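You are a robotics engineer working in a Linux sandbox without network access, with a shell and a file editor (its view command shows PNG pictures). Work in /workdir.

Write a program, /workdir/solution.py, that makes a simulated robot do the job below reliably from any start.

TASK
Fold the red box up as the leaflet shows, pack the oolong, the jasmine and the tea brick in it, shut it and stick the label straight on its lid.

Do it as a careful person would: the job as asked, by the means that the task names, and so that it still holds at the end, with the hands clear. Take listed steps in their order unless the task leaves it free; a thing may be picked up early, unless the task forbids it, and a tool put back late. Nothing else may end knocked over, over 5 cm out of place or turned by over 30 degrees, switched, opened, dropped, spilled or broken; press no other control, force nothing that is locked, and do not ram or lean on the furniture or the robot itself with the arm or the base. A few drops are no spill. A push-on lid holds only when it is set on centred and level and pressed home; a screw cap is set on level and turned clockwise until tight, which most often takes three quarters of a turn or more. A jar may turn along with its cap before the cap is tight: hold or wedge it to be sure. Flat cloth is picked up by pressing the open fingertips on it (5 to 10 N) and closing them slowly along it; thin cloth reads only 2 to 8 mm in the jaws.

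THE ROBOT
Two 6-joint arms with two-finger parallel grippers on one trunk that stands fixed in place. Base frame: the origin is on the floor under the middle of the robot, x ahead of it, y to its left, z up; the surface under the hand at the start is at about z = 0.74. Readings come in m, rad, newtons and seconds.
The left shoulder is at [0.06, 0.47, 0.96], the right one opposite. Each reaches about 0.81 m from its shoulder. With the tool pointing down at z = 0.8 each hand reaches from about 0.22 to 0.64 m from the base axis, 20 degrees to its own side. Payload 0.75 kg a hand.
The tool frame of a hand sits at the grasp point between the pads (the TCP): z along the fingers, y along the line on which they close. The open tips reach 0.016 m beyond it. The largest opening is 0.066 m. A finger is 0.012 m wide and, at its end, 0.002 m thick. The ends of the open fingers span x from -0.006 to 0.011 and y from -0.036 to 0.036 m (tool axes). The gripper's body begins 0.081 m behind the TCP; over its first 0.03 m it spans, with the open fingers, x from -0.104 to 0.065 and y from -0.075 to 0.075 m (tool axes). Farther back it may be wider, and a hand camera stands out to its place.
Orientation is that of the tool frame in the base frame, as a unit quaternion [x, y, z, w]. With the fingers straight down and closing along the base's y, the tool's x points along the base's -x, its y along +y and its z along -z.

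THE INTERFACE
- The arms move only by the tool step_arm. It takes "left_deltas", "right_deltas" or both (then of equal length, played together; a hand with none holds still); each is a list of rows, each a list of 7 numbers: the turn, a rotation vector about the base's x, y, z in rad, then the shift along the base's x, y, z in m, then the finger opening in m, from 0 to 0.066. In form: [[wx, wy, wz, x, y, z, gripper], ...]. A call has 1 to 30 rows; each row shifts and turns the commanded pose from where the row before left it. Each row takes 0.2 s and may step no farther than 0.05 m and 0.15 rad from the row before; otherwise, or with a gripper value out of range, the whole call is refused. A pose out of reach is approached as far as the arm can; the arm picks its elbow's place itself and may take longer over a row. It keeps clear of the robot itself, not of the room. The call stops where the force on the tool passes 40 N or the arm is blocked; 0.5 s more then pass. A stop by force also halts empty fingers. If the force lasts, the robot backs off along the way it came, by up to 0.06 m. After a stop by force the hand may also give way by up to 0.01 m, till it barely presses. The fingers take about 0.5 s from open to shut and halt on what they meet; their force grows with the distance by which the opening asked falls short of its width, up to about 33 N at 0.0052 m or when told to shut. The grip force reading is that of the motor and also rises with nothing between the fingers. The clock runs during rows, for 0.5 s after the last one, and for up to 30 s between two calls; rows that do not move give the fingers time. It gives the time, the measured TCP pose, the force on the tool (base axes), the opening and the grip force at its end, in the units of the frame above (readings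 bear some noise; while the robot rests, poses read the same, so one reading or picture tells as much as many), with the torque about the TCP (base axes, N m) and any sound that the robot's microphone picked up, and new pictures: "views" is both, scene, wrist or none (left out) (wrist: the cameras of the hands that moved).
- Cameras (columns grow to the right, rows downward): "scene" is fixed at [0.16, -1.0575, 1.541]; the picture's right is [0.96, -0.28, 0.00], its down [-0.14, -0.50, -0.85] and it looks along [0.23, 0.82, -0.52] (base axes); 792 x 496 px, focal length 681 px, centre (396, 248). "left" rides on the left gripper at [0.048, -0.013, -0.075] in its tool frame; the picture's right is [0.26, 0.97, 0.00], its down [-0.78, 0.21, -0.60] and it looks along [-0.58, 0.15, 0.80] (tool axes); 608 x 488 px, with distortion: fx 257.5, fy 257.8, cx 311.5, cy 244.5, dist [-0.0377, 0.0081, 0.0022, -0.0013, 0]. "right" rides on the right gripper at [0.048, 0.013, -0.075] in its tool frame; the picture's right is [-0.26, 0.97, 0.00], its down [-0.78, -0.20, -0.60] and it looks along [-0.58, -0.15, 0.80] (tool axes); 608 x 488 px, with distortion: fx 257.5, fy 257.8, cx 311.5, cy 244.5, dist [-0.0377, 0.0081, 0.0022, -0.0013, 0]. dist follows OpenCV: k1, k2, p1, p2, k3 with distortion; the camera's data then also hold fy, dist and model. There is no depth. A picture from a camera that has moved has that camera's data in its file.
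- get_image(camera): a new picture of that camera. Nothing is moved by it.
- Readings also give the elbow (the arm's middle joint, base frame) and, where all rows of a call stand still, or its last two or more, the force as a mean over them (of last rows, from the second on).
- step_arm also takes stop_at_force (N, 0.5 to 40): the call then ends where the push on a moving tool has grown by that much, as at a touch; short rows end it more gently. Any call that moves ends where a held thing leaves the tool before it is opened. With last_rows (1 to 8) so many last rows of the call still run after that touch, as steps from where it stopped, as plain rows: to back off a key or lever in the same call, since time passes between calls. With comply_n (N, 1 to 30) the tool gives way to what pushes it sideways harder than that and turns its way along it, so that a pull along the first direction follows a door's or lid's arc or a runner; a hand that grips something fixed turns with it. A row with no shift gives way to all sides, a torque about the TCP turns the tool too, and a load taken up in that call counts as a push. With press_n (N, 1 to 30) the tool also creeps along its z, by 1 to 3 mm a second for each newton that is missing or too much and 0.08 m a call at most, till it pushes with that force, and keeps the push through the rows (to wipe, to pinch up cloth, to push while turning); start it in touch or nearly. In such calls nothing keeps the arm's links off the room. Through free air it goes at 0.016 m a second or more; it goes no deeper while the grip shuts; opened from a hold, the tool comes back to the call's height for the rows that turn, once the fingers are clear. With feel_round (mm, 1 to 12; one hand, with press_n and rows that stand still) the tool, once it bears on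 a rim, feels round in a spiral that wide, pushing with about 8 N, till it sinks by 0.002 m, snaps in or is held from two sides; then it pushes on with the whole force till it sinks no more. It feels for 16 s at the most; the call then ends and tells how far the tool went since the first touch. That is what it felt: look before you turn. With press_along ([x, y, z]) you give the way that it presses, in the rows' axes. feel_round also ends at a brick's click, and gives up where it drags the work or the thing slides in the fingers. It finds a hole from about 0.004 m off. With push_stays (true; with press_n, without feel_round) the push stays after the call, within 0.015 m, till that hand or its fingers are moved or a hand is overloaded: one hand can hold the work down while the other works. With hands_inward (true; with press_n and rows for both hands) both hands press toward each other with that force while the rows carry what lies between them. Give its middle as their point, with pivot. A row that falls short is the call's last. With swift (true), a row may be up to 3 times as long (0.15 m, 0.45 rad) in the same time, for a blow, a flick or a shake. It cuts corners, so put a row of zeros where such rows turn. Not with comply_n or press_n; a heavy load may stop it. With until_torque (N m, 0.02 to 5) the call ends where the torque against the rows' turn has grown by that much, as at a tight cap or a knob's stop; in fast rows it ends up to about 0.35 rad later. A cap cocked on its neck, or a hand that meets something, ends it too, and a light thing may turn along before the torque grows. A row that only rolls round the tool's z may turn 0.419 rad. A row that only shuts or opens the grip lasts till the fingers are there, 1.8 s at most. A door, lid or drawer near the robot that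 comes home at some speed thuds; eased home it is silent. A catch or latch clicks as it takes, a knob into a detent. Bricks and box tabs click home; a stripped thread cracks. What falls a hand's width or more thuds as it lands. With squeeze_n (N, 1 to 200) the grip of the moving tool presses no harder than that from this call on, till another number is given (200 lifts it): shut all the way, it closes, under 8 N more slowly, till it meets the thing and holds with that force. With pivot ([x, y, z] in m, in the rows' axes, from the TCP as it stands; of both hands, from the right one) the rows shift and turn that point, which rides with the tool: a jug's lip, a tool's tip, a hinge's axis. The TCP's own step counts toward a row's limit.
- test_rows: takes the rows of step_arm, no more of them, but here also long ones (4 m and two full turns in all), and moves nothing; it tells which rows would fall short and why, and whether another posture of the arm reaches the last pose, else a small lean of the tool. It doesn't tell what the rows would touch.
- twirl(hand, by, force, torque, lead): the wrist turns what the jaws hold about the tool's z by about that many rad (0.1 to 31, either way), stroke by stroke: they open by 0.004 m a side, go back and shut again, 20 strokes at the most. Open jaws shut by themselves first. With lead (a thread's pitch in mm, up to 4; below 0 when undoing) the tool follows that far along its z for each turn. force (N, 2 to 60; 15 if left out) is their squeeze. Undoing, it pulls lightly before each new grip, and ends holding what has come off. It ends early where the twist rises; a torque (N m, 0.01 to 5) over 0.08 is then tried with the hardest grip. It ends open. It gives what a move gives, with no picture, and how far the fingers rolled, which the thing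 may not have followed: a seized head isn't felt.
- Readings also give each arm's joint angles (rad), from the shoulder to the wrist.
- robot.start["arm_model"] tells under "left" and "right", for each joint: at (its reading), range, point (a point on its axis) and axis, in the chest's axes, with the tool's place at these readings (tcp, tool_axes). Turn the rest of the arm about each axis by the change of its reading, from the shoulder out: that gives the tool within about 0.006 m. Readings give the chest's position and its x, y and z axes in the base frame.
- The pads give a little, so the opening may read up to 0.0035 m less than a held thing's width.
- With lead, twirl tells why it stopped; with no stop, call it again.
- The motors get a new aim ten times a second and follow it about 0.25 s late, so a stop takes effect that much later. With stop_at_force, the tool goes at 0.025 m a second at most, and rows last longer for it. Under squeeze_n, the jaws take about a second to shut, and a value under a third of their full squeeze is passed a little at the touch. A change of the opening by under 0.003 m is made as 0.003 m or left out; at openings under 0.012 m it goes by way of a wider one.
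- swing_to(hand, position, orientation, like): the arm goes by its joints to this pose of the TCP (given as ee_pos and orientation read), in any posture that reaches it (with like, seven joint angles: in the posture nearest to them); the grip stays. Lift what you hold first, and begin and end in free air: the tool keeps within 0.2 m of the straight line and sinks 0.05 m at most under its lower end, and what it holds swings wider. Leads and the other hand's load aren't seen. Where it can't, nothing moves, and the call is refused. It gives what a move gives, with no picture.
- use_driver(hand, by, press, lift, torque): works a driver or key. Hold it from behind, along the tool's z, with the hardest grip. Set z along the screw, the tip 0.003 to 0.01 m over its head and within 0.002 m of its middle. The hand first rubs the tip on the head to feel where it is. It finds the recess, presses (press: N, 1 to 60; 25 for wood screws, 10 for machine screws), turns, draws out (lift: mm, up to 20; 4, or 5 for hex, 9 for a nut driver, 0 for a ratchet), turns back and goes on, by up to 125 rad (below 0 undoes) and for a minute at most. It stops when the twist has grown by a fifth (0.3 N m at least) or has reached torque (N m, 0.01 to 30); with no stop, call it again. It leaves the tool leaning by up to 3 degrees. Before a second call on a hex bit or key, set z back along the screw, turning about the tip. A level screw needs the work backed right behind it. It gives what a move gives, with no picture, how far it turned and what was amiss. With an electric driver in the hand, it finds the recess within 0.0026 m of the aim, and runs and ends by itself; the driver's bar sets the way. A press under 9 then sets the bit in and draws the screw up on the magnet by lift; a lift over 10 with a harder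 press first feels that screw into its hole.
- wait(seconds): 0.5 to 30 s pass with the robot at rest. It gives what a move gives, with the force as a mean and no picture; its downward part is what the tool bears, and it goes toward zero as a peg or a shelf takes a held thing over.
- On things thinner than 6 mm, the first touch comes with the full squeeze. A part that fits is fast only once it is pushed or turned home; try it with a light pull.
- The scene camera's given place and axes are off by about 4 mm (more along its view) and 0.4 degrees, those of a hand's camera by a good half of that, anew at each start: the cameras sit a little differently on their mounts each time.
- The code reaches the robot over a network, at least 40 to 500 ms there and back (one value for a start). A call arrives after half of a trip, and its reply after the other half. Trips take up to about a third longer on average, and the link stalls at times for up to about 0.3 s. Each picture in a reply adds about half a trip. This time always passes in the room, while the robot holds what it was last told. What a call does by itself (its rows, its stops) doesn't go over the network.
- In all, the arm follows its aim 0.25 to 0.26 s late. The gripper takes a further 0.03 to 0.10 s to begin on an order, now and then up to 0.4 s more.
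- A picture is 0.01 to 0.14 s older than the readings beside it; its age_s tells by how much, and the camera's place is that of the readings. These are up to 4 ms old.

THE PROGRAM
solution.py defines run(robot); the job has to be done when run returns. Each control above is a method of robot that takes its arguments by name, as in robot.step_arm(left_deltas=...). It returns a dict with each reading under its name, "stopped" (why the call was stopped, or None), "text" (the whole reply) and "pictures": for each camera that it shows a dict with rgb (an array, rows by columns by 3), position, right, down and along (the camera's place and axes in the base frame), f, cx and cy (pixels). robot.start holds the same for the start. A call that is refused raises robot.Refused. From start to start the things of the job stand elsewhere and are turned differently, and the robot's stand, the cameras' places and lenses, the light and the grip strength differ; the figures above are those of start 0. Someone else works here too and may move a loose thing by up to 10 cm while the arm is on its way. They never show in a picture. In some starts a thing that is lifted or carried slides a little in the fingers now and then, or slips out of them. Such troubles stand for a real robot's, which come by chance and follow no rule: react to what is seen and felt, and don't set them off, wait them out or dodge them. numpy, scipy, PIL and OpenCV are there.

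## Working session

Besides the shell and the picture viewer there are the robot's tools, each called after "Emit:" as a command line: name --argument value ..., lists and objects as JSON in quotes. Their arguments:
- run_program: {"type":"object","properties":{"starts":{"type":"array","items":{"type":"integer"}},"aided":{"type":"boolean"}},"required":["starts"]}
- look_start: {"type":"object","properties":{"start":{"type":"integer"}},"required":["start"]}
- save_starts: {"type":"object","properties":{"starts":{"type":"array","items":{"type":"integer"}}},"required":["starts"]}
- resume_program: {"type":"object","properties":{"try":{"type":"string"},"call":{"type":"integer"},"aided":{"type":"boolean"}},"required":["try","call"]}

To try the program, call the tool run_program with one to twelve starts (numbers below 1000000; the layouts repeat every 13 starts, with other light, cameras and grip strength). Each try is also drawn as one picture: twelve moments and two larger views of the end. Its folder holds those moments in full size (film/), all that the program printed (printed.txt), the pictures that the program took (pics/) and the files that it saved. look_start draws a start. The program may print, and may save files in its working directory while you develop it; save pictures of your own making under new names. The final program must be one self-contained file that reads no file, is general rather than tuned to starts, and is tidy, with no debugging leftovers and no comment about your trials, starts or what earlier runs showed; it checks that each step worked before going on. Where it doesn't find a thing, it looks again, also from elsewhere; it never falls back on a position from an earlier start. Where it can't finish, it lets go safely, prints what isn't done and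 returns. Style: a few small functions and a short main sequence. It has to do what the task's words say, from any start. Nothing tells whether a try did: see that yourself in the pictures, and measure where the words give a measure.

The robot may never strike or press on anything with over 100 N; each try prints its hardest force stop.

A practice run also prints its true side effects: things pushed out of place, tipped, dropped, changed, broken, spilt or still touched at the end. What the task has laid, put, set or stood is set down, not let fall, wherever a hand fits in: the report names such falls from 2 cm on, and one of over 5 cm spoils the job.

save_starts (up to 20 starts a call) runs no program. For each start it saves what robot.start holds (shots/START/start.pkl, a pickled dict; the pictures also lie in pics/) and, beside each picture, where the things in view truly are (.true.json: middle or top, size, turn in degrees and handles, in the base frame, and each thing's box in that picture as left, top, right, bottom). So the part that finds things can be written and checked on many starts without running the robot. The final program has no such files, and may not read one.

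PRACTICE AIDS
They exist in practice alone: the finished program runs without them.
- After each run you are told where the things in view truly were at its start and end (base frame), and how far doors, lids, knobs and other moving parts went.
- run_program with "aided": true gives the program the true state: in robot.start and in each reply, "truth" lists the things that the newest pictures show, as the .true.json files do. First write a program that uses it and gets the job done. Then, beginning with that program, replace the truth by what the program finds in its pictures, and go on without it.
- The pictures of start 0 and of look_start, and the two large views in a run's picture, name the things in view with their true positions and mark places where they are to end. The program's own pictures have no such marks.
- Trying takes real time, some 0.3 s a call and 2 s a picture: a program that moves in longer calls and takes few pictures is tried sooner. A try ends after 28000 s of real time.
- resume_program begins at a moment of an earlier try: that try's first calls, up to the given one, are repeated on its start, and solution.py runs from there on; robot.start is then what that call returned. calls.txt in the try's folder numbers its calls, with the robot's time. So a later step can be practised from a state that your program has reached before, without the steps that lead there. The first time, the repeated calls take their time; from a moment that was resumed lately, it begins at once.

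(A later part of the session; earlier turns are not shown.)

```bash
cd /workdir && cat job.py
```

```text
# ---------------------------------------------------------------- folding
def own(a,name): return name+a.name[0].upper()
def mark(g,tag,*arms): pass
def insist(g,what,action,done,tries=3):
    """Try an action until done says that it has worked."""
    for _ in range(tries):
        try: action()
        except Failed:
            for a in g.arms: back_off(g,a)
        if done(): return
    raise Failed(what)
def folds(g,**free):
    """Stand back and measure the given folds."""
    rest(g,*g.arms); locate(g,**free)
    return [g.ang[name] for name in free]
def pinch(g,a,pose):
    g.move({a:pose},free=False,hold=2,squeeze_n=200)
    if not .001<a.width<.0045: raise Failed('the card is not between the fingers')
def lever_up(g,arms,name,edge,skew,span=56,angle=42):
    """Pin the card with one finger and roll the panel up by its edge with the other."""
    heel=np.array(edge)-(span,0); roll={a:-3.5 for a in arms}; wide=span+4; tight=(span-8)/1000
    def pose(turn,width,**k): return {a:crease_pose(a,heel,(1,0,0),(0,-1,0),skew,roll[a]+turn,width,**k) for a in arms}
    def path(way,**k): g.move({a:[w[a] for w in way] for a in arms},free=False,**k)
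    if misplaced(g,.02,7): place_blank(g)
    for a in arms: travel(g,a,pose(0,wide,lift=60)[a],[pose(k,wide)[a] for k in (0,angle)])
    see(g,*arms)
    g.move(pose(0,wide,lift=22),step=.015); see(g,*arms)
    g.move(pose(0,wide,lift=8),step=.004)
    for a in arms: g.settle(a)
    g.move(pose(0,wide,lift=1,push=11),free=False)
    for _ in range(9):
        outer=[a for a in arms if a.torque@np.cross(UP,a.dir(1,0,0))<.25]
        if not outer: break
        for a in outer: roll[a]+=.6
        g.move(pose(0,wide,lift=1,push=11),free=False)
    path([pose(k,span,lift=1,push=11,grip=tight) for k in (0,0,0,0,0,.5,1,2,4)],squeeze_n=6)
    path([pose(angle,span-3,lift=1,push=11,grip=tight)],turn=.06,squeeze_n=7,hold=3); g.dwell(6); mark(g,'levered',*arms)
    path([pose(angle*.6,span-2,lift=1,push=8,grip=tight)],turn=.1)
    path([pose(angle*.6,wide,lift=k) for k in (2,6,30)],step=.012,squeeze_n=200)
    g.move(pose(0,wide,lift=60),step=.02,turn=.14)
    g.ang.update({own(a,name):15 for a in arms})
def crease(g,arms,name,edge,skew):
    """Bend a flat panel so that it stands off the table far enough for a finger."""
    def flat(): return [a for a in arms if g.ang.get(own(a,name),0)<11]
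    def done(): return min(folds(g,**{own(a,name):10 for a in arms}))>=11
    insist(g,'a flap does not come up off the table',lambda:lever_up(g,flat(),name,edge,skew),done,4)
def crease_flaps(g):
    crease(g,g.arms,'inner',(201,-25),14); crease(g,[g.left],'fear',(138.5,-71),12); crease(g,[g.left],'bear',(138.5,71),22)
def hold(g,a,u,v,lean):
    travel(g,a,hold_pose(a,u,v,lean,90),[hold_pose(a,u,v,lean)]); see(g,a)
    g.move({a:hold_pose(a,u,v,lean,8)},step=.015); g.move({a:hold_pose(a,u,v,lean,0,11)},free=False)
def let_go(g,a):
    p,R=a.tip(a.aim); g.move({a:[(p+UP*.002,R),(p+UP*.09,R)]},free=False,step=.02); rest(g,a)
def wall_names(a,v): return ('back',own(a,'bear')) if v>0 else ('front',own(a,'fear'))
def lift_wall(g,v):
    """Take a long wall by its ear and bend it part of the way up."""
    a,b=g.arms; name,ear=wall_names(a,v); top=64 if v>0 else 54
    if misplaced(g,.025,8): place_blank(g)
    hold(g,b,-5,10*v,(-25,20,0))
    travel(g,a,low_pose(a,v,0,.044,50),[low_pose(a,v,w,0) for w in (0,30,top)]); see(g,a,**{ear:4})
    g.move({a:low_pose(a,v,0,.044,20)},step=.012); see(g,a,**{ear:4})
    g.move({a:low_pose(a,v,0,.044,2)},step=.008); pinch(g,a,low_pose(a,v,0,0))
    g.move({a:[low_pose(a,v,w,0) for w in np.linspace(0,top,5)]},free=False,turn=.08); g.dwell(6); mark(g,'lifted',b)
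    g.move({a:low_pose(a,v,top*.62,0)},free=False,turn=.08)
    g.move({a:low_pose(a,v,top*.62,.04)},free=False,hold=1); g.move({a:low_pose(a,v,top*.62,.04,55)},step=.015)
    g.ang[name]=top*.5; g.ang[ear]=24; let_go(g,b)
def turn_wall(g,v):
    """Take the half raised wall by its ear and bend it far over, so that it springs back to upright."""
    a,b=g.arms; name,ear=wall_names(a,v); first=np.clip(g.ang[name]+22,50,90); way=[w for w,_ in OVER if w>first+8]
    if misplaced(g,.04,15): place_blank(g)
    hold(g,b,*((-5,10,(-25,20,0)) if v>0 else (0,-5,(-40,19,128))))
    travel(g,a,high_pose(a,v,first+6,.056,55),[high_pose(a,v,w,0) for w in way]); see(g,a,**{name:4,ear:4})
    g.move({a:high_pose(a,v,first,.056,20)},step=.012); see(g,a,**{name:4,ear:4})
    g.move({a:high_pose(a,v,first,.056)},step=.008); pinch(g,a,high_pose(a,v,first+6,0))
    g.ang[name]=first+6; let_go(g,b)
    g.move({a:[high_pose(a,v,w,0,push=4) for w in way]},free=False,turn=.09); g.dwell(25); mark(g,'over',b)
    g.move({a:[high_pose(a,v,w,0) for w,_ in OVER[:1:-1]]},free=False,turn=.12)
    g.move({a:high_pose(a,v,90,.05)},free=False,hold=1); g.move({a:high_pose(a,v,90,.05,60)},step=.015)
    g.ang[name]=80; g.ang[ear]=0
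def raise_walls(g):
    for action,v,least in ((lift_wall,-1,16),(lift_wall,1,16),(turn_wall,1,68),(turn_wall,-1,68)):
        name,ear=wall_names(g.left,v)
        insist(g,f'the {name} wall does not come up',lambda:action(g,v),lambda:folds(g,**{name:10,ear:6})[0]>least)
    g.goal=work_place(g,.062)
def sweep(g,a,poses,limit=6):
    """Push along the poses with as much force as it takes to keep up with them."""
    force=0
    for p,R,grip,n in poses:
        g.move({a:(p,R,grip,n*force)},free=False,step=.012)
        J=levers(a.side,a.q)@n
        force=float(np.clip(force-a.error()@n/(J@(J/STIFF)),0,limit))
def push_round(g,a,poses,name,**free):
    """Push a flap far round with closed fingertips, so that it springs back to a right angle."""
    first=poses(-31)[0]; arc=poses(0,25,50,75,95,115,132,146,146)
    travel(g,a,backed(first,.055),[first,*arc])
    if free: see(g,a,**free)
    g.move({a:first[:3]},step=.012); sweep(g,a,arc); g.dwell(8); mark(g,name,a)
    way=[p[:3] for p in poses(130,110,90,70,55)]
    g.move({a:way+[backed(way[-1],.06)]},free=False,step=.012); g.ang[name]=82
def hold_rim(g,a):
    """Take the front wall between the pads, set it upright and by it draw the box to the work place."""
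    travel(g,a,rim_pose(a,g.ang['front'],.04,55),[rim_pose(a,90,0)]); see(g,a,front=5); wall=g.ang['front']
    g.move({a:rim_pose(a,wall,.04)},step=.012); g.settle(a); pinch(g,a,rim_pose(a,wall,0))
    g.x[36:]=g.goal; g.ang['front']=90; g.loosen(.004,.03)
    g.move({a:rim_pose(a,90,0,2)},free=False,step=.01,turn=.05); g.settle(a); g.move({a:rim_pose(a,90,0,0,5)},free=False); mark(g,'rim')
def release_rim(g,a):
    g.move({a:[rim_pose(a,90,0),rim_pose(a,86,.036),rim_pose(a,86,.036)]},free=False); g.move({a:rim_pose(a,86,.036,55)},step=.015)
def centre_box(g):
    """Bring the open box back to the middle of both hands' reach if it has strayed."""
    def draw(): hold_rim(g,g.left); release_rim(g,g.left)
    def done(): return folds(g,front=5,back=5) and not misplaced(g,.012,4)
    if misplaced(g,.012,4): insist(g,'the box does not slide back',draw,done)
def fold_ear_pair(g,a):
    b=g.other(a); hold_rim(g,b)
    for v in (1,-1):
        wall,ear=wall_names(a,v)
        if g.ang.get(ear,0)<68: push_round(g,a,lambda *angles:ear_poses(a,v,angles,EAR_LEAN[v]),ear,**{ear:5,wall:3})
    release_rim(g,b)
def fold_ears(g):
    for a in g.arms:
        free={own(a,'bear'):12,own(a,'fear'):12,'back':6,'front':6}
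        insist(g,'an ear does not fold in',lambda:fold_ear_pair(g,a),lambda:min(folds(g,**free)[:2])>=68)
def hold_lid(g,a):
    """Take the lid by its edge, set it upright and press the box on the table."""
    travel(g,a,lid_pose(a,g.ang['back'],.05,75),[lid_pose(a,90,0)]); see(g,a,back=4); wall=g.ang['back']+g.ang.get('lid',0)*.4
    g.move({a:lid_pose(a,wall,.05)},step=.015); g.settle(a); pinch(g,a,lid_pose(a,wall,0))
    g.move({a:[lid_pose(a,wall,0,push=2),lid_pose(a,90,0,push=4)]},free=False,step=.008); g.ang.update(back=90,lid=0); g.loosen(.003,.02)
def release_lid(g,a):
    g.move({a:[lid_pose(a,90,0),lid_pose(a,90,.05),lid_pose(a,90,.05)]},free=False); g.move({a:lid_pose(a,90,.05,80)},step=.015)
def side_names(a): return [own(a,n) for n in ('outer','top','inner')]
def raise_side(g,a):
    """Catch the creased inner wall and by it bend the outer wall up."""
    names=side_names(a); catch=[side_pose(a,u,z,6,w,1) for u,z,w in CATCH]; up=[side_grip(a,*k) for k in RAISE]
    travel(g,a,raised(catch[0],.05),catch+up); see(g,a,**{names[2]:4})
    g.move({a:raised(catch[0],.006)},step=.012); g.settle(a)
    g.move({a:catch},step=.005,free=False); pinch(g,a,up[0])
    g.move({a:up[1:]},free=False,step=.01); g.dwell(6); mark(g,'raised',a)
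    back=side_grip(a,58,3,24); g.move({a:[side_grip(a,72,4,18),back]},free=False,step=.012)
    g.move({a:opened(back,.05)},free=False,hold=1); g.move({a:raised(opened(back,.05),.045)})
    g.ang.update(zip(names,(50,3,25)))
def fork_side(g,a):
    """Push the side wall upright with one finger and roll its top over with the other."""
    names=side_names(a); way=[fork_pose(a,*k) for k in FORK]
    travel(g,a,raised(backed(way[0],.008),.02),way); see(g,a,**dict(zip(names,(6,3,6)))); g.move({a:way[0]}); g.settle(a)
    g.move({a:way[1:]},free=False,step=.008)
    g.move({a:[fork_pose(a,94,28,push=(-1,0,-2)),fork_pose(a,94,22,push=(-1,0,-4))]},free=False,step=.004); mark(g,'fork',a)
    g.ang.update(zip(names,(90,25,85)))
def latch_side(g,a):
    """The other hand eases the inner wall upright; then the ridge is pressed down, which sinks the tab into its slot."""
    b=g.other(a); way=[poke_pose(b,*k) for k in POKE]
    def press(down,**k): g.move({a:fork_pose(a,94,18,push=(-1,0,-down))},free=False,step=.002,**k)
    def poke(u): g.move({b:poke_pose(b,u,16,1.5)},free=False,step=.002); mark(g,'poke',b)
    travel(g,b,raised(way[0],.03),way); see(g,b); unloaded=b.width
    g.move({b:way},free=False,step=.007); press(6); mark(g,'bent',b); u=72
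    while u<88 and b.width>unloaded-.0007: u+=2; poke(u)
    for down in (9,12,15,18):
        if b.width<unloaded-.0007: u-=1.5; poke(u)
        press(down,hold=2); mark(g,'down',b)
    g.move({b:poke_pose(b,60,17)},free=False,step=.006); mark(g,'back',b)
    g.move({b:poke_pose(b,55,100)},free=False,step=.015); press(4)
    g.move({a:[fork_pose(a,96,32),fork_pose(a,102,38),fork_pose(a,150,55)]},free=False)
    g.ang.update(zip(side_names(a),(80,75,80)))
def fold_side(g,a):
    b=g.other(a); hold_lid(g,b)
    if g.ang.get(own(a,'outer'),0)<30: raise_side(g,a)
    fork_side(g,a); release_lid(g,b); latch_side(g,a)
def fold_sides(g):
    for a in g.arms[::-1]:
        def done(): return folds(g,**dict(zip(side_names(a),(16,20,20))),back=6,front=6)[0]>83
        centre_box(g); insist(g,f'the {a.name} wall does not latch',lambda:fold_side(g,a),done)
        g.ang.update(zip(side_names(a),(89.5,93,86)))
    centre_box(g)
# ---------------------------------------------------------------- shutting
def fold_flap(g,a,name):
    panel,point,leans=('tuck',(25,236),TUCK_LEAN) if name=='tuck' else ('wingR',(115,166),WING_LEAN)
    if g.ang.get(name,0)<60: push_round(g,a,lambda *angles:flap_poses(a,panel,point,angles,leans),name)
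def push_flaps(g):
    L,R=g.arms
    hold_lid(g,R); fold_flap(g,L,'wingL'); fold_flap(g,L,'tuck')
    travel(g,L,tuck_grip(L,80,.05,55),[tuck_grip(L,80,0)]); see(g,L,tuck=8); tuck=g.ang['tuck']
    g.move({L:tuck_grip(L,tuck,.05)},step=.012); pinch(g,L,tuck_grip(L,tuck,0)); release_lid(g,R)
    fold_flap(g,R,'wingR'); rest(g,R)
    g.move({L:[tuck_grip(L,tuck,.05)]*2},free=False); g.move({L:tuck_grip(L,tuck,.05,60)})
def fold_flaps(g):
    insist(g,'a flap of the lid does not fold in',lambda:push_flaps(g),lambda:min(folds(g,tuck=12,wingL=12,wingR=12,lid=6)[:3])>=60)
def crease_lid(g):
    """Pinch both wings flat, so that they stay in, and by them fold the lid most of the way down and back."""
    lid=g.ang.get('lid',0)
    def both(*k,**kw): return {a:corner_pose(a,*k,**kw) for a in g.arms}
    def pinched(lid,push=0.): return {a:(p[0],p[1],0.,p[3]) for a,p in both(lid,11.5,26,push=push).items()}
    for a in g.arms: travel(g,a,corner_pose(a,lid,45,away=50),[corner_pose(a,k,10,22) for k in (0,35,70)])
    g.move(both(lid,45),step=.012)
    for a in g.arms: g.settle(a)
    g.move(both(lid,19,29),free=False,step=.005)
    g.move(pinched(lid),free=False,hold=6,squeeze_n=8.5); mark(g,'pinched')
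    g.move(pinched(lid,2.5),free=False); g.move(pinched(25,2.5),free=False,step=.008)
    g.move({a:[pinched(k)[a] for k in (48,72)] for a in g.arms},free=False,step=.008); mark(g,'72',g.left)
    g.move({a:[pinched(k)[a] for k in (50,31)] for a in g.arms},free=False,step=.008)
    g.move({a:[corner_pose(a,31,22,28),corner_pose(a,30,44,38),corner_pose(a,28,48,38,away=60)] for a in g.arms},free=False,step=.01,squeeze_n=200)
    g.ang.update(lid=30,wingL=94,wingR=94)
def tuck_in(g):
    """With the other hand behind the box, bend the tuck flap in, lead it behind the front wall and press the lid down."""
    L,R=g.arms; lid=g.ang['lid']
    def go(*way,**k): g.move({L:[edge_pose(L,*w) for w in way]},free=False,step=.005,**k)
    travel(g,R,raised(stop_pose(R,12),.04),[stop_pose(R)]); g.move({R:[stop_pose(R,10),stop_pose(R)]},step=.01); g.settle(R)
    travel(g,L,edge_pose(L,lid,40,50,45),[edge_pose(L,*k) for k in ((lid,120,30),(69,112,34),(90,20,62))])
    g.move({L:edge_pose(L,lid,40,50)},step=.012); g.settle(L)
    go((lid+3,122,30),hold=1); go((max(lid+4,56),122,30),(63,120,31)); mark(g,'entry',R)
    go((69,112,34)); mark(g,'in',R); go((71,40,50),(90,20,62))
    go((91,20,62,0,12),hold=2); mark(g,'pressed',R); go((90,20,62))
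    g.move({L:edge_pose(L,90,20,62,away=60),R:[stop_pose(R,10),raised(stop_pose(R,12),.05)]},free=False)
    g.ang.update(lid=80,tuck=90,wingL=90,wingR=90)
def shut_lid(g):
    insist(g,'the lid does not bend',lambda:crease_lid(g),lambda:folds(g,lid=12,tuck=6,wingL=6,wingR=6)[0]>18)
    insist(g,'the lid does not stay shut',lambda:tuck_in(g),lambda:folds(g,lid=20)[0]>84)
    g.ang['lid']=90
# ---------------------------------------------------------------- labelling
LID=.0545
def take_label(g,a):
    """Pinch the label's free edge and peel it off the feeder."""
    travel(g,a,finger_pose(a,g.things['label'][:2]+unit(homeward(a,g.things['label']))[:2]*.03,.22,10,OPEN))
    if look_again(g,'label',[g.look(a)],.04) is None: seek(g,a,'label')
    place=g.things['label']; lid=np.r_[g.at(22,0)[:2],g.x[38]]
    def poses(pitch): return [label_pose(place,.076,pitch,.03,.04),label_pose(place,.076,pitch,.03),label_pose(place,.08,pitch,0,.012),label_pose(place,.095,pitch,0,.05),label_pose(lid,.11,32,0)]
    way=poses(max((16,24,32),key=lambda pitch:min(merit(a,poses(pitch),np.zeros((0,3))),14)-pitch/10))
    travel(g,a,way[0],way[1:]); g.move({a:way[1]},step=.008); g.settle(a)
    g.move({a:opened(way[1],0)},free=False,hold=3,squeeze_n=200); mark(g,'label shut',a)
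    g.move({a:way[2]},free=False,step=.003); g.move({a:way[3]},free=False,step=.008)
    del g.fixed['label']; g.move({a:way[4]},step=.03)
def stick_label(g):
    b,a=g.arms; take_label(g,a); Q=np.r_[g.at(22,-1)[:2],g.x[38]]
    travel(g,b,press_pose(b,10,10,130,grip=OPEN))
    g.move({a:label_pose(Q,.085,32,0)},step=.01); g.settle(a); mark(g,'label over',b)
    g.move({a:label_pose(Q,.064,32,0)},step=.003,free=False); mark(g,'label laid',b)
    g.move({b:press_pose(b,-18,12,64)},step=.012); g.move({b:press_pose(b,-18,12,54,6)},step=.004,free=False)
    g.move({a:label_pose(Q,.067,32,.008)},free=False,hold=3)
    out=label_pose(Q,.066,32,.008); out=(out[0]-g.box()[0][:,1]*.014,*out[1:])
    g.move({a:out},step=.002,free=False); g.move({a:raised(out,.06)},step=.008,free=False); rest(g,a); mark(g,'label free',a)
    g.move({b:press_pose(b,-18,12,55)},free=False)
    for u,v in ((-22,-14),(-50,-14),(-50,14),(6,14),(6,-14)):
        p=g.local(b.tip(b.aim)[0])
        g.move({b:[press_pose(b,-p[0],p[1],64),press_pose(b,u,v,64),press_pose(b,u,v,55)]},free=False,step=.008)
        g.move({b:press_pose(b,u,v,54,6)},free=False,hold=1); g.move({b:press_pose(b,u,v,55)},free=False)
    g.move({b:press_pose(b,u,v,120)},free=False); rest(g,b); locate(g,lid=5)
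STEPS=(('finding the things',survey),('placing the blank',place_blank),('creasing the flaps',crease_flaps),('raising the long walls',raise_walls),
       ('folding the ears in',fold_ears),('rolling the side walls in',fold_sides),('packing the tea',pack_tea),('folding the flaps of the lid',fold_flaps),
       ('shutting the lid',shut_lid),('sticking the label on',stick_label))
```

```bash
cd /workdir && cat geo.py scan.py shift.py
```

```text
def crease_pose(a,heel,out,cam,skew,angle,width,lift=0.,grip=None,push=0.):
    """One fingertip at heel, the other one width away on a panel that has risen by angle."""
    out,cam=np.array(out,float),np.array(cam,float); c,s=cs(angle); ck,sk=cs(skew)
    span=out*c+UP*s; normal=UP*c-out*s
    point=np.array([*heel,2.6+lift])+span*width/2+normal*4.7*abs(sk)
    return a.pose(point,normal*ck+cam*sk,cam,width/1000 if grip is None else grip,(0,0,-push))
def astride(a,panel,ang,point,slant,cam,grip,away=0.,push=(0,0,0)):
    """The fingers on either face of a panel, the tips at point, the hand lying in its plane."""
    R,t=panel_poses(ang)[panel]; c,s=cs(slant); back=R@[c,s,0]
    return a.pose(R@[*point,0]+t*1000+UP*1.3+back*away,back,cam*(R@[-s,c,0]),grip,push)
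def ear_pose(a,v,wall,ear,grip,away=0.,push=(0,0,0),slant=28,point=(112,78)):
    name,panel=('back','bearR') if v>0 else ('front','fearR')
    return astride(a,panel,{name:wall,panel:ear},(point[0],v*point[1]),v*slant,-v,grip,away,push)
def att(az,tilt,roll):
    """A hand's back and camera directions: it leans by tilt toward az; at roll 0 the camera is on its low side."""
    M=rz(np.radians(az))@ry(np.radians(tilt))@rz(np.radians(roll))
    return M[:,2],M[:,0]
def hold_pose(a,u,v,lean,lift=0.,push=0.):
    return a.pose((u,v,5+lift),*att(*lean),.004,(0,0,-push))
def ear_point(v,ear,clear=5.5,r=33,z=18):
    c,s=cs(ear)
    return (90+r*c+clear*s,v*(54-r*s+clear*c),z)
def mix(a,b,f): return np.add(a,np.subtract(b,a)*np.clip(f,0,1))
def ear_poses(a,v,angles,P):
    out=[]
    for t in angles:
        c,s=cs(t)
        out.append(a.pose(ear_point(v,t,z=P[0]),*att(*mix(P[1:4],P[4:7],t/146)),0.,(-s,-v*c,0)))
    return out
def side_pose(a,u,z,tilt,width,tip=0):
    """Across the side wall, leaning outward by tilt; u and z place the outer fingertip if tip is 1."""
    c,s=cs(tilt); d=-tip*width/2
    return a.pose((u+c*d,-22,z-s*d),(s,-.1,c),(.1*s,1,.1*c),width/1000)
def side_grip(a,outer,top,inner,width=0,r=28):
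    R,t=panel_poses({'outerR':outer,'topR':top,'innerR':inner})['innerR']; u,_,z=R[:,0]*(151+r)+t*1000
    return side_pose(a,u,z+1.3,90-outer-top-inner,width)
CATCH=((208,6,46),(193,6,42),(186,13,36),(176,21,28),(164,27,18),(155,29,12))
RAISE=((0,0,84),(30,3,55),(60,5,30),(88,5,13))
EAR_LEAN={1:(20,-5,37,124,-8,42,82),-1:(22,10,35,60,10,40,78)}
def lid_pose(a,wall,grip,away=0.,push=0.): return astride(a,'lid',{'back':wall},(68,138),28,-1,grip,away,(0,0,-push))
def rim_pose(a,wall,grip,away=0.,push=0.): return astride(a,'front',{'front':wall},(55,-88),-90,1,grip,away,(0,0,-push))
def poke_pose(a,u,z,push=0.):
    """A fingertip inside the box at u and z, reaching across to the far side wall."""
    c,s=cs(28)
    return a.pose((3*c-u,-27,z-3*s),(s,0,c),(0,1,0),.006,(-push,0,0))
def fork_pose(a,u,z,lean=66,push=(0,0,0),width=44,roll=36):
    """From outside: the lower fingertip at u and z on the side wall, the upper finger over its ridge."""
    (c,s),(cr,sr)=cs(lean),cs(roll); low,v=np.array([c,0,-s]),np.array([0,1.,0])
    return a.pose(np.array([u,-20,z])-(cr*low-sr*v)*width/2,(s,0,c),cr*v+sr*low,width/1000,push)
FORK=((175,36),(150,36),(125,37),(105,38),(95,38))
POKE=((57,72),(57,48),(58,36),(63,26),(70,20))
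def flap_poses(a,panel,point,angles,leans,ang={},clear=5.5):
    """Closed fingertips that push a flap round by its printed face; the hand's attitude goes through leans."""
    out=[]; leans=np.array(leans,float)
    for t in angles:
        R,o=panel_poses({'back':90,**ang,panel:t})[panel]
        lean=[np.interp(t,np.linspace(0,146,len(leans)),k) for k in leans.T]
        out.append(a.pose(R@[*point,-clear]+o*1000+UP*1.3,*att(*lean),0.,R[:,2]))
    return out
WING_LEAN=((10,68,90),(-40,68,130))
TUCK_LEAN=((-55,19,45),(-95,37,160))
def tuck_grip(a,tuck,grip,away=0.):
    R,o=panel_poses({'back':90,'tuck':tuck})['tuck']; back=att(-62,62,0)[0]; back=unit(back-R[:,2]*(back@R[:,2])*.6)
    return a.pose(R@[25,230,0]+o*1000+UP*1.3+back*away,back,np.cross(back,-R[:,2]),grip)
def corner_pose(a,lid,width=28,steep=33,slant=15,away=0.,push=0.):
    """Astride a wing's crease: one fingertip on the lid, the other one on the wing."""
    R,o=panel_poses({'back':90,'lid':lid})['lid']; (c,s),(ck,sk)=cs(steep),cs(slant)
    back,across=R@[c*ck,sk,-s*ck],R@[s,0,c]
    return a.pose(R@[62,174,-1.3]+o*1000+UP*1.3+across*width/2+back*away,back,np.cross(across,back),width/1000,(0,0,-push))
def edge_pose(a,lid,tuck,steep,away=0.,push=0.,inset=26):
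    """Astride the tuck flap's crease: one fingertip on the lid, the other one where it bends the flap to tuck."""
    R,o=panel_poses({'back':90,'lid':lid})['lid']; (c,s),(ct,st),(ck,sk)=cs(steep),cs(tuck),cs(np.interp(lid,(25,60),(24,10)))
    width=min((1.3+inset*st-1.3*ct)/max(-cs(tuck+steep)[0],.1),62); back,across=R@[sk,c*ck,-s*ck],R@[0,s,c]
    return a.pose(R@[-12,202-inset,-1.3]+o*1000+UP*1.3+across*width/2+back*away,back,(1,0,0),width/1000,(0,0,-push))
def held_pose(xy,z,toward,grip,lean=20):
    """The grasp of a thing that stands at xy; the hand leans toward that bearing, its camera on top."""
    c,s=cs(lean); out=np.array([np.cos(toward),np.sin(toward),0]); back=UP*c+out*s
    return np.array([*xy[:2],TABLE+z])-out*s*.006,frame(-back,UP*s-out*c),grip
SLOTS={'oolong':(42,-15),'jasmine':(3,20),'tea brick':(-45,3)}
def stop_pose(a,gap=0.): return a.pose((12,56.5+gap,38),*att(*STOP),0.)
STOP=(26,49,91)
def label_pose(place,z,pitch,grip,away=0.,depth=.008):
    """Fingers over and under the near edge of a label that lies at place (x, y, turn)."""
    M=rz(place[2]); c,s=cs(pitch); ahead=M@[0,c,-s]
    return np.array([*place[:2],TABLE+z])+M@[0,depth-.023,0]-ahead*away,frame(ahead,M@[-1,0,0]),grip
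def press_pose(a,u,v,z,push=0.,grip=0.): return a.pose((u,v,z),*att(*PRESS),grip,(0,0,-push))
PRESS=(18,30,170)
def backed(pose,d): return (pose[0]-pose[1][:,2]*d,*pose[1:3])
def raised(pose,d): return (pose[0]+UP*d,*pose[1:3])
def opened(pose,grip): return (*pose[:2],grip)
def homeward(a,xy): return np.array([.06-xy[0],.47*a.side-xy[1],0])
def finger_pose(a,xy,z,lean,grip=.004,push=(0,0,0)):
    """Fingertips over xy, the hand leaning toward its shoulder."""
    c,s=cs(lean)
    return np.array([*xy[:2],TABLE+z]),frame(-UP*c-unit(homeward(a,xy))*s,(-1,0,0)),grip,np.array(push,float)
def gaze_pose(a,x,y,z,ahead,inward,roll): return np.array([x,y*a.side,z]),frame([ahead,-a.side*inward,-1],[-np.cos(roll),a.side*np.sin(roll),0]),OPEN
def low_pose(a,v,wall,grip,away=0.): return ear_pose(a,v,wall,46-wall/12,grip,away,slant=15 if v>0 else 6,point=(113,80))
OVER=((56,22),(75,13),(90,5),(105,-5),(120,-14),(135,-21),(149,-27))
def high_pose(a,v,wall,grip,away=0.,push=0.): return ear_pose(a,v,wall,np.interp(wall,*zip(*OVER)),grip,away,(0,0,-push),34 if v>0 else 27,(116,84))
# ---------------------------------------------------------------- looking round
LOOKOUTS=((.42,.14,.98,.35,.1,0),(.44,.36,.98,.35,0,0),(.27,.42,.98,-.1,0,0))
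FURTHER=((.3,.2,1.,0,.2,1.),(.5,.25,1.02,.5,0,1.),(.35,.52,1.,.2,0,-.8))
CLOSE_LOOKS=((-.1,.14,.92,0,.1,.3),(-.04,.13,.87,.2,.5,1.5),(-.15,.13,.87,.6,.1,.5),(0,.15,.87,-.3,.4,1.3),(-.06,.2,.87,.1,.9,2.2))
TOP=plan_grid((.5,0),(.32,.6),.004)
def block(place,lo,hi): return grid(lo,hi,.015)@rz(place[2]).T+[place[0],place[1],TABLE]
def note(g,name,place):
    """Remember where a thing stands, also as something to keep clear of."""
    g.things[name]=place; l,w,h=SIZE[name]
    g.fixed[name]=block(place,(-l/2,-w/2,h if name=='label' else h/2),(l/2,w/2,h))
    if name=='label': g.fixed['feeder']=block(place,(-.06,0,.03),(.06,.12,.08))
def tour(g,stations):
    views=[]
    for station in stations:
        g.move({a:gaze_pose(a,*station) for a in g.arms},step=.045,joint=True)
        views+=[g.look(a) for a in g.arms]
    return views+[g.look()]
def refresh(g,views):
    for v in views: v.p,v.R=g.camera(v,g.x)
    return views
def find_blank(g):
    """Find the flat box, and tune the arms' and cameras' places by its outline. Returns the views taken."""
    views=[g.look(a,g.robot.start['pictures'][a.name]) for a in g.arms]
    for v in views: g.fit_fingers(v)
    for stations in (LOOKOUTS,FURTHER):
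        views+=tour(g,stations); score,box=spot_blank(refresh(g,views))
        if score>.4: break
    else: raise Failed('no flat red box is in sight')
    g.x[36:]=box; g.P[36:,36:]=np.diag([.012,.012,.06])**2
    for v in views[::-1]: g.track(v)
    x,y=np.clip(centred(g.x[36:])[:2],(.37,-.04),(.45,.06))
    for dx,dy,*rest in CLOSE_LOOKS:
        g.move({a:gaze_pose(a,x+dx,a.side*y+dy,*rest) for a in g.arms},step=.04,joint=True)
        pair=[g.look(a) for a in g.arms]; views+=pair
        if g.match(pair,g.x[36:],{})<.6: fit(g,pair)
        else:
            for v in pair: g.track(v)
    return refresh(g,views)
def apart(g,name,plan):
    """Where in a plan the thing may be: clear of the others."""
    allowed=np.ones(plan.shape[:2],bool)
    for other,points in g.fixed.items():
        if other!=name and (other,name)!=('feeder','label'):
            allowed&=KDTree(points[:,:2]).query(plan,distance_upper_bound=.02)[0]>.012+.006*(other=='leaflet')
    return allowed
def find_thing(g,views,name):
    score,place=spot(views,name,TOP,apart(g,name,TOP))
    if score<(.55 if name=='label' else .33): return False
    place=spot_closely(views,name,place)[1]
    if name=='label':
        wood=mosaic(views,'wood',place[:2]+turned(grid((-.03,-.09),(.03,.09),.06),place[2]).reshape(3,-1,2))[0]
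        place[2]+=np.pi*(wood[:,0].mean()<wood[:,-1].mean())
    note(g,name,place)
    return True
def survey(g):
    views=find_blank(g); g.edge,g.free,foot=map_table(views)
    if len(foot): g.fixed['leaflet']=np.vstack([np.c_[foot[::3]+(back,0),np.full(len(foot[::3]),TABLE+z)] for back,z in [(z*.3,z) for z in np.arange(0,.3,.02)]+[(b,0) for b in np.arange(.1,.3,.02)]])
    for stations in ((),FURTHER):
        if stations: views+=tour(g,stations)
        missing=[name for name in ('label','oolong','tea brick','jasmine') if name not in g.things and not find_thing(g,views,name)]
        if not missing: break
    else: raise Failed('not found: '+', '.join(missing))
    g.goal=work_place(g); rest(g,*g.arms)
def rest(g,*arms):
    for a in arms:
        R=rz(g.goal[2]); back,camera=(R@(d*(-a.side,1,1)) for d in att(-20,4,-10))
        travel(g,a,(np.r_[g.goal[:2],TABLE]+R@(-a.side*.205,-.06,.16),frame(-back,camera),OPEN))
def fit(g,views,**free):
    """Fit the box and the given folds to the views, searching farther afield if it is not where it was."""
    score,box,ang=g.search(views,g.x[36:],free,.016)
    if score<.5:
        around=sorted(g.x[36:]+grid((-.11,-.11,-.4),(.11,.11,.4),.03)[::9],key=lambda b:-g.match(views,b,g.ang))
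        found=max((g.search(views,b,free,.016) for b in around[:3]),key=lambda r:r[0])
        if found[0]>score+.1: score,box,ang=found
    g.x[36:]=box; g.ang.update(ang); g.loosen(.004,.03)
    for v in views: g.track(v,{n:4 for n in free})
    return score
def locate(g,*arms,**free): return fit(g,[g.look(a) for a in arms or g.arms],**free)
def see(g,*arms,**free):
    """Refine the box's place and the given folds from close by; fails if the box has been moved."""
    views=[g.look(a) for a in arms]; g.loosen(.005,.02)
    if g.match(views,g.x[36:],g.ang)<.55:
        was=g.x[36:38].copy(); fit(g,views,**free)
        if np.linalg.norm(g.x[36:38]-was)>.02: raise Failed('the box has moved')
    else:
        for v in views: g.track(v,free)
    return g.match(refresh(g,views),g.x[36:],g.ang)
# ---------------------------------------------------------------- sliding the box
PIVOT=np.array([0,.04])
OUTLINE=np.vstack(list(CORNERS.values()))-PIVOT
WORK_ZONE=np.vstack([grid((-.345,-.065),(.345,.065),.02),grid((-.28,-.135),(.28,.145),.02),grid((-.14,.14),(.14,.25),.02)])
def centred(box): return np.r_[box[:2]+turned(PIVOT,box[2]),box[2]]
def footprint(state): return state[:2]+turned(OUTLINE,state[2])
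def room_map(g):
    """How far each place on the table is from what must not be pushed."""
    points=np.vstack([p[:,:2] for name,p in g.fixed.items() if name not in SIZE])
    return np.minimum(KDTree(points).query(PLAN)[0],PLAN[...,0]-.16).astype(np.float32)
def clearance(room,states): return sample(room,(np.array([footprint(s) for s in states])-PLAN[0,0])[...,::-1]/CELL).min(1)
def work_place(g,margin=.08):
    """Where both hands reach all of the box, with its front on the table and room for the lid and the hands."""
    room=room_map(g); feeder=g.fixed['feeder']
    def cost(box):
        x,y,_=box; beside=np.abs(feeder[np.abs(feeder[:,0]-x)<.08,1]-y).min(initial=1)
        return (abs(x-.368)+abs(y-.032-.5*(x-.368))+10*max(0,g.edge+margin-x)+2*max(0,.33-beside)
                +10*max(0,.015-clearance(room,[centred(box)])[0]))
    return min(grid((.345,.02,-1.645),(.42,.056,-1.645),.005),key=cost)
def between(a,b): return np.linspace(a,b,int(np.linalg.norm(b[:2]-a[:2])/.012+abs(b[2]-a[2])/.1)+2)
def slide_plan(g):
    """Places of the blank's middle, with its turn, by way of which it gets to the work place untouched."""
    room=room_map(g); start,goal=centred(g.x[36:]),centred(g.goal); short=wrap(goal[2]-start[2])
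    want=min(.02,*clearance(room,[start,goal]))-.002; plans=[]
    for turn in (short,short-2*np.pi*np.sign(short))[:1+(abs(short)>1.5)]:
        end=np.r_[goal[:2],start[2]+turn]; plans.append([start,end])
        for via in grid((max(.38,g.edge+.09),-.04),(.47,.1),.02):
            plans+=[[start,*(np.r_[via,start[2]+f*turn] for f in shares),end] for shares in ((0,),(.25,),(.5,),(.75,),(1,),(0,1),(.2,.8))]
    def cost(knots):
        legs=np.abs(np.diff(knots,axis=0)); states=np.vstack([between(*leg) for leg in zip(knots,knots[1:])])
        return legs[:,:2].sum()+.1*np.ceil(legs[:,2]+.01).sum()+30*max(0,want-clearance(room,states).min())
    return min(plans,key=cost)
def lean_for(a,track): return np.interp(max(np.linalg.norm(homeward(a,xy)) for xy in track),(.5,.6,.68),(12,22,40))
def hover(g,tracks,z,grip):
    for a,track in tracks.items():
        lean=lean_for(a,track)
        travel(g,a,finger_pose(a,track[0],z+.07,lean,grip),[finger_pose(a,xy,z,lean) for xy in track])
def pull(g,tracks,z,grip):
    """Press the fingertips lightly on something of height z and take it along, each hand on its own track."""
    def pose(a,xy,lift,push=(0,0,0)): return finger_pose(a,xy,z+lift,lean_for(a,tracks[a]),grip,push)
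    press=dict(free=False,press_n=3,press_along=[0,0,-1])
    g.move({a:pose(a,track[0],.009) for a,track in tracks.items()},step=.015)
    g.move({a:pose(a,track[0],.005) for a,track in tracks.items()},hold=3,**press)
    end={a:a.tip()[0][:2]+track[-1]-track[0] for a,track in tracks.items()}
    g.move({a:[pose(a,q,.005,np.r_[1.2*unit(q-p+1e-9),0]) for p,q in zip(track,track[1:])] for a,track in tracks.items()},step=.03,**press)
    for _ in range(4):
        short={a:end[a]-a.tip()[0][:2] for a in tracks}
        if max(map(np.linalg.norm,short.values())) < .004: break
        g.move({a:pose(a,a.tip(a.aim)[0][:2]+np.clip(short[a],-.01,.01),.005,a.push) for a in tracks},**press)
    g.move({a:pose(a,a.tip()[0],.005) for a in tracks},free=False)
    g.move({a:pose(a,a.tip()[0],.06) for a in tracks},free=False,step=.012)
    for a in tracks: a.swing(a.solve(*pose(a,a.tip()[0],.1)[:2]))
def slide_blank(g,start,end):
    """One stroke with a fingertip of each hand on either side of the blank's middle."""
    states=between(start,end); middle=(start+end)/2; near=np.clip(.47-max(start[0],end[0]),-.035,0)
    tracks={a:[s[:2]+turned((near,.09*a.side),s[2]-middle[2]) for s in states] for a in g.arms}
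    hover(g,tracks,.002,.004); locate(g)
    if np.linalg.norm(centred(g.x[36:])[:2]-start[:2])>.015: return
    pull(g,tracks,.002,.004)
    g.x[36:]=*(end[:2]-turned(PIVOT,end[2])),wrap(end[2]); rest(g,*g.arms); locate(g)
def misplaced(g,shift,turn):
    off=g.x[36:]-g.goal
    return np.linalg.norm(off[:2])>shift or abs(wrap(off[2]))>np.radians(turn)
def make_way(g):
    """Put aside the tea that stands where the box slides or the hands work; returns the way for the box."""
    for _ in range(4):
        knots=slide_plan(g)
        swept=np.vstack([footprint(s) for leg in zip(knots,knots[1:]) for s in between(*leg)])
        if not clear_away(g,np.vstack([swept,g.goal[:2]+turned(WORK_ZONE,g.goal[2])])): return knots
        rest(g,*g.arms); locate(g)
    raise Failed('the tea cannot be got out of the way')
def place_blank(g):
    for stroke in range(9):
        start,end=make_way(g)[:2]
        if not misplaced(g,.008+.001*stroke,3+.3*stroke): return
        slide_blank(g,start,start+(end-start)/np.ceil(abs(end[2]-start[2])+.01))
    raise Failed('the blank does not slide to where the hands can fold it')
```

```bash
cd /workdir && cat carry.py room.py ed.py
```

```text
# ---------------------------------------------------------------- carrying the tea
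def hand_for(g,name): return g.left if g.things[name][1]>-.15 else g.right
def grip_height(name): return .008 if name=='tea brick' else .022
def nearest(points,others): return KDTree(np.asarray(others)[:,:2]).query(np.asarray(points)[:,:2])[0]
def look_again(g,name,views,reach):
    """Find a thing near where it was; returns how far off it is, or None if it is not to be seen."""
    old=g.things[name]; plan=plan_grid(old[:2],(reach+.05,)*2,.003)
    score,place=spot(views,name,plan,apart(g,name,plan)&(np.abs(plan-old[:2]).max(2)<reach))
    if score<(.6 if name=='label' else .5 if name=='tea brick' else .27): return None
    place=spot_closely(views,name,place)[1]; place[2]=old[2]+wrap(2*(place[2]-old[2]))/2
    note(g,name,place)
    return np.linalg.norm(place[:2]-old[:2])
def seek(g,a,name):
    """Look for a thing from above its last place, then all over the table."""
    x=g.things[name]; xy=x[:2]+homeward(a,x)[:2]*max(0,1-.5/np.linalg.norm(homeward(a,x))); views=[]
    for d in (-.04,.04):
        travel(g,a,finger_pose(a,xy+(0,d),.22,12,OPEN)); views.append(g.look(a))
    if look_again(g,name,views,.14) is not None: return
    for b in g.arms: travel(g,b,gaze_pose(b,*LOOKOUTS[0]))
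    for stations in (LOOKOUTS,FURTHER):
        views+=tour(g,stations)
        if find_thing(g,views,name): return
    raise Failed(f'the {name} is not to be found')
def carry_poses(g,name,to,toward,bearing,lean):
    """From over the thing to where it is set down; into the box by way of its side."""
    start=g.things[name]; z=grip_height(name); a=hand_for(g,name); inside=np.abs(g.local(np.r_[to[:2],0])[:2]).max()<80
    via=g.at(-.16e3*a.side,-35) if inside else to
    crowd=np.vstack([p for n,p in g.fixed.items() if n!=name])
    lift=.014 if nearest(np.linspace(start[:2],via[:2],20),crowd).min()>.055 else .046
    way=[(start,.055,toward,OPEN),(start,0,toward,OPEN),(start,lift,toward,0),(via,lift,bearing,0)]
    way+=[(via,.067,bearing,0),(to,.067,bearing,0),(to,CARD-.001,bearing,0)] if inside else [(to,-.001,bearing,0)]
    return [held_pose(xy,z+up,b,grip,lean) for xy,up,b,grip in way]
def choose_grasp(g,name,to,bearings,leans):
    """The best margin for carrying a thing, and the bearings and lean of the hand that give it."""
    a=hand_for(g,name); points=np.vstack([box_points(g,g.ang),*(p for n,p in g.fixed.items() if n!=name)])
    towards=g.things[name][2]+np.radians(range(0,360,180 if name=='tea brick' else 20))
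    def margin(poses): return min(merit(a,poses,points),25)
    grasps=sorted(((margin(carry_poses(g,name,to,t,t,lean)[:2]),t,lean) for t in towards for lean in leans),reverse=True)[:8]
    options=[(min(m,margin(carry_poses(g,name,to,t,b,lean)))+.2*m-abs(wrap(b-t)),(t,b,lean)) for m,t,lean in grasps for b in bearings]
    return max(options)
def carry(g,name,to,grasp):
    """Take a thing up and set it down at to. Returns False if it has moved or slipped, having found it anew."""
    a=hand_for(g,name); poses=carry_poses(g,name,to,*grasp); turn=g.things[name][2]
    travel(g,a,poses[0],poses[1:]); off=look_again(g,name,[g.look(a)],.05)
    if off is None: seek(g,a,name)
    if off is None or off>.02 or (name=='tea brick' and abs(g.things[name][2]-turn)>.3): return False
    poses=carry_poses(g,name,to,grasp[0]+(g.things[name][2]-turn)*(name=='tea brick'),*grasp[1:])
    try:
        g.move({a:poses[:2]},step=.012); g.settle(a)
        g.move({a:opened(poses[1],0)},free=False,hold=4,squeeze_n=25); a.load=.045
        for way,step in ((poses[2:3],.012),(poses[3:-1],.02),(poses[-1:],.01)):
            if not .017<a.width<.051: raise Failed(f'the {name} is not in the hand')
            g.move({a:way},free=False,step=step); g.things[name]=np.r_[a.tip()[0][:2],0]
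    except Failed:
        back_off(g,a); seek(g,a,name)
        return False
    loose=opened(poses[-1],a.width+.008); a.load=0
    g.move({a:loose},free=False,hold=2,squeeze_n=200); g.move({a:raised(loose,.06)},step=.015)
    note(g,name,np.r_[to[:2],grasp[1]]); g.move({a:opened(raised(loose,.075),OPEN)})
    if look_again(g,name,[g.look(a)],.03) is None: seek(g,a,name)
    return True
def back_off(g,a):
    """Stop pushing, let go and rise straight up."""
    p,R=a.tip(); a.load=0
    g.move({a:(p,R,min(a.width+.02,OPEN))},free=False,hold=3,squeeze_n=200)
    for up in (UP*.07-R[:,2]*.03,UP*.07,-R[:,2]*.07):
        if a.solve(p+up,R) is not None: return g.move({a:(p+up,R)},free=False,step=.015)
def parking(g,name,zone):
    """The nearest bare place within easy reach, out of the zone and away from all else."""
    a=hand_for(g,name); places=PLAN[::2,::2][cv2.erode(g.free.astype(np.uint8),np.ones((19,19)))[::2,::2]>0]
    reach=np.linalg.norm(places-(.06,.47*a.side),axis=1); crowd=np.vstack([p for n,p in g.fixed.items() if n!=name])
    margin=np.minimum.reduce([.14-np.abs(reach-.38),nearest(places,zone)-.022-np.hypot(*SIZE[name][:2])/2,nearest(places,crowd)-.06])
    if margin.max()<0: raise Failed(f'there is no room to put the {name} aside')
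    return places[(np.linalg.norm(places-g.things[name][:2],axis=1)-20*np.minimum(margin,.02)).argmin()]
def fetch(g,name,zone):
    """Make a thing easier to grasp: move its neighbour away, or else draw it nearer under the fingertips."""
    a=hand_for(g,name); x=g.things[name]; track=[x[:2]+unit(homeward(a,x))[:2]*d for d in np.arange(0,.13,.012)]
    for other in SLOTS:
        if other!=name and not packed(g,other) and nearest(track,g.fixed[other]).min()<.06: return park(g,other,np.vstack([zone,track]),False)
    hover(g,{a:track},SIZE[name][2],.016); pull(g,{a:track},SIZE[name][2],.016)
    note(g,name,np.r_[track[-1],x[2]]); seek(g,a,name)
def park(g,name,zone,may_fetch=True):
    for _ in range(6):
        to=parking(g,name,zone); margin,grasp=choose_grasp(g,name,to,np.radians((60,90,120,240,270,300) if name=='tea brick' else range(0,360,45)),(0,20,35))
        if margin<2 and may_fetch: fetch(g,name,zone)
        elif carry(g,name,to,grasp): return
    raise Failed(f'the {name} cannot be put aside')
def clear_away(g,zone):
    """Put aside what stands in the zone; says whether anything did."""
    names=[name for name in SLOTS if nearest(g.fixed[name],zone).min()<.02]
    for name in sorted(names,key=lambda name:g.things[name][0]):
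        if nearest(g.fixed[name],zone).min()<.02: park(g,name,zone)
    return bool(names)
def packed(g,name):
    u,v,_=g.local(np.r_[g.things[name][:2],0])
    return abs(u)<60 and abs(v)<30
def pack(g,name):
    zone=g.x[36:38]+turned(grid((-.2,-.1),(.2,.1),.02),g.x[38])
    for _ in range(6):
        rest(g,*g.arms); locate(g,lid=5)
        if packed(g,name): return
        to=g.at(*SLOTS[name]); margin,grasp=choose_grasp(g,name,to,[g.x[38]-np.pi/2],(20,28))
        if margin<2: park(g,name,zone)
        elif carry(g,name,to,grasp) and packed(g,name): return
    raise Failed(f'the {name} does not go into the box')
def pack_tea(g):
    for name in SLOTS: pack(g,name)
    rest(g,*g.arms); locate(g,lid=5)
# ---------------------------------------------------------------- keeping clear
def grid(lo,hi,step):
    return np.stack(np.meshgrid(*[np.linspace(a,b,int((b-a)/step)+2 if b>a else 1) for a,b in zip(lo,hi)],indexing='ij'),-1).reshape(-1,len(lo))
def _sheet(poly):
    P=np.array(poly,np.float32); inner=[p for p in grid(P.min(0),P.max(0),16) if cv2.pointPolygonTest(P,tuple(map(float,p)),True)>4]
    return np.vstack([_corners(poly,8.),np.reshape(inner,(-1,2))/1000])
SHEETS={n:_sheet(p[3]) for n,p in PANELS.items()}
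CUBE=grid((-1,-1,-1),(1,1,1),3)
def hand_parts(side,width):
    """Middles and half sizes of the blocks that enclose a hand, in its tool axes; the fingers come last."""
    h=width*500
    B=[(-22,22,-75,75,-105,-81),(-28,28,-32,32,-215,-105),(-104,-22,-22,22,-135,-84),(22,65,-13*side-14,-13*side+14,-98,-70)]
    for x0,x1,t,z0,z1 in ((-20,20,34,-81,-55),(-16,17,26,-55,-30),(-12,15,17,-30,-9),(-7,12,10,-9,6),(-3,10,4,6,16)):
        B+=[(x0,x1,h,h+t,z0,z1),(x0,x1,-h-t,-h,z0,z1)]
    B=np.reshape(B,(-1,3,2))/1000
    return B.mean(2),np.ptp(B,axis=2)/2
def hand_points(a,q,width):
    p,R=a.tool(q); mid,half=hand_parts(a.side,width)
    return p+np.vstack([m+grid(-h,h,.022) for m,h in zip(mid,half)])@R.T
def box_points(g,ang,skip=()):
    Rb,tb=g.box()
    P=[SHEETS[n]@R[:,:2].T+t for n,(R,t) in panel_poses(ang).items() if n not in skip and (R[2,2]<.999 or t[2]>.002)]
    return np.vstack([np.zeros((0,3)),*P])@Rb.T+tb
def gaps(a,q,width,points):
    """How far each block of the hand stays from the points, the table and the robot's own platform."""
    p,R=a.tool(q); mid,half=hand_parts(a.side,width)
    L=(points-p)@R; L=L[(np.abs(L+[.02,0,.1])<[.15,.14,.18]).all(1)]
    C=p+(mid[:,None]+half[:,None]*CUBE)@R.T
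    d=np.minimum(C[...,2]-TABLE,np.maximum(C[...,0]-.17,C[...,2]-.84)).min(1)
    if len(L): d=np.minimum(d,np.linalg.norm(np.maximum(np.abs(L[:,None]-mid)-half,0),axis=2).min(0))
    return np.minimum(d,.06)
def obstacles(g,a):
    b=g.other(a)
    return np.vstack([box_points(g,g.ang),hand_points(b,b.q,b.width),*g.fixed.values()])
def flipped(q): return np.r_[q[:3],wrap(q[3]+np.pi),-q[4],wrap(q[5]+np.pi)]
def turns_over(qa,qb): return qa[4]*qb[4]<0 or (min(abs(qa[4]),abs(qb[4]))<.25 and abs(qa[3]-qb[3])>.5)
def route(g,a,goal,width):
    """The shortest chain of joint moves to goal, by way of raised poses, that keeps clear of everything."""
    points=obstacles(g,a); width=max(width,a.grip)
    def gap(q):
        d=gaps(a,q,width,points).min(); p=a.tip(q)[0]
        return min(d,p[2]-TABLE-.03,np.linalg.norm(points-p,axis=1).min()-a.load) if a.load else d
    nodes=[a.aim,goal]
    for q in (a.aim,goal):
        p,R=a.tip(q); home=unit([.06-p[0],.47*a.side-p[1],0])
        nodes+=[a.solve(p+d,R,q) for d in (UP*.05,UP*.12,-R[:,2]*.07,UP*.08+home*.08,UP*.16+home*.12)]
    nodes+=[np.array([q0,-.1,1.5,0,q4,0]) for q0 in (.4,.8) for q4 in (1.2,.5,-.5)]
    nodes+=[np.r_[.6,-.1,1.4,q[3:]] for q in (a.aim,goal)]
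    nodes=[q for q in nodes if q is not None]; room=[gap(q) for q in nodes]
    def free(i,j):
        qa,qb=nodes[i],nodes[j]; n=int(np.abs(qb-qa)@[30,30,20,10,12,6])+2
        want=.04 if turns_over(qa,qb) else .022
        return all(gap(qa+(qb-qa)*k/n)>min(want,room[i]+.002*k,room[j]+.002*(n-k))-.004 for k in range(1,n))
    N=np.array(nodes); cost=np.abs(N[:,None]-N)@[3,3,2,1,1,.5]+.3
    cost[:,[k>1 and d<.022 for k,d in enumerate(room)]]=np.inf; known=set()
    while True:
        length,before=dijkstra(np.where(np.isfinite(cost),cost,0),indices=0,return_predecessors=True)
        if np.isinf(length[1]): raise Failed(f'the {a.name} hand finds no free way')
        chain=[1]
        while chain[0]: chain.insert(0,before[chain[0]])
        for step in zip(chain,chain[1:]):
            if step not in known and not free(*step): cost[step]=np.inf; break
            known.add(step)
        else: return [nodes[k] for k in chain[1:]]
def travel(g,a,pose,then=()):
    """Through free air to a pose, in a posture from which the hand can go on to the poses in then."""
    goal=a.posture([pose,*then]); width=a.grip if pose[2] is None else pose[2]; way=[]
    def run():
        if way: g.move({a:[(*a.tip(q),width,np.zeros(3),q) for q in way]},step=.045,turn=.14,joint=True)
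        way.clear()
    for q in route(g,a,goal,width):
        if a.adrift or turns_over(way[-1] if way else a.aim,q): run(); a.swing(q)
        else: way.append(q)
    if not way and abs(a.grip-width)>.002: way.append(goal)
    run()
    if np.linalg.norm(a.error())>.01: a.swing(goal)
def ease(qs):
    """Degrees that the joints keep from their limits, a straight elbow and a straight wrist."""
    d=np.degrees(qs)
    return min(d[:,2].min()-40,np.abs(d[:,4]).min()-10,(np.degrees(HI)-d)[:,[1,2,4]].min()*1.5,(d-np.degrees(LO))[:,4].min()*1.5,172-np.abs(d[:,[3,5]]).max())
def merit(a,poses,points):
    """The least margin, in mm or degrees, with which the hand can go through the poses."""
    options=a.postures(poses)
    if not options: return -50.
    qs=max(options,key=ease); q=qs[0]; least=ease(qs)
    for pose in poses:
        q=a.solve(*pose[:2],q); d=gaps(a,q,pose[2] or 0,points)*1000
        least=min(least,d[:4].min()-4,d[4:-4].min()+8,d[-4:].min()+14)
    return least
def sub(f,a,b,n=1):
    s=open(f).read(); assert s.count(a)>=1,(f,a); assert n==0 or s.count(a)==n,(f,a,s.count(a)); open(f,'w').write(s.replace(a,b))
def put(f,name,new):
    """Replace a top-level function (up to the next top-level statement)."""
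    import re
    s=open(f).read(); i=s.index('def '+name+'('); m=re.search(r'\n(?=\S)',s[i:]); j=i+m.end() if m else len(s)
    open(f,'w').write(s[:i]+new.lstrip('\n')+s[j:])
```

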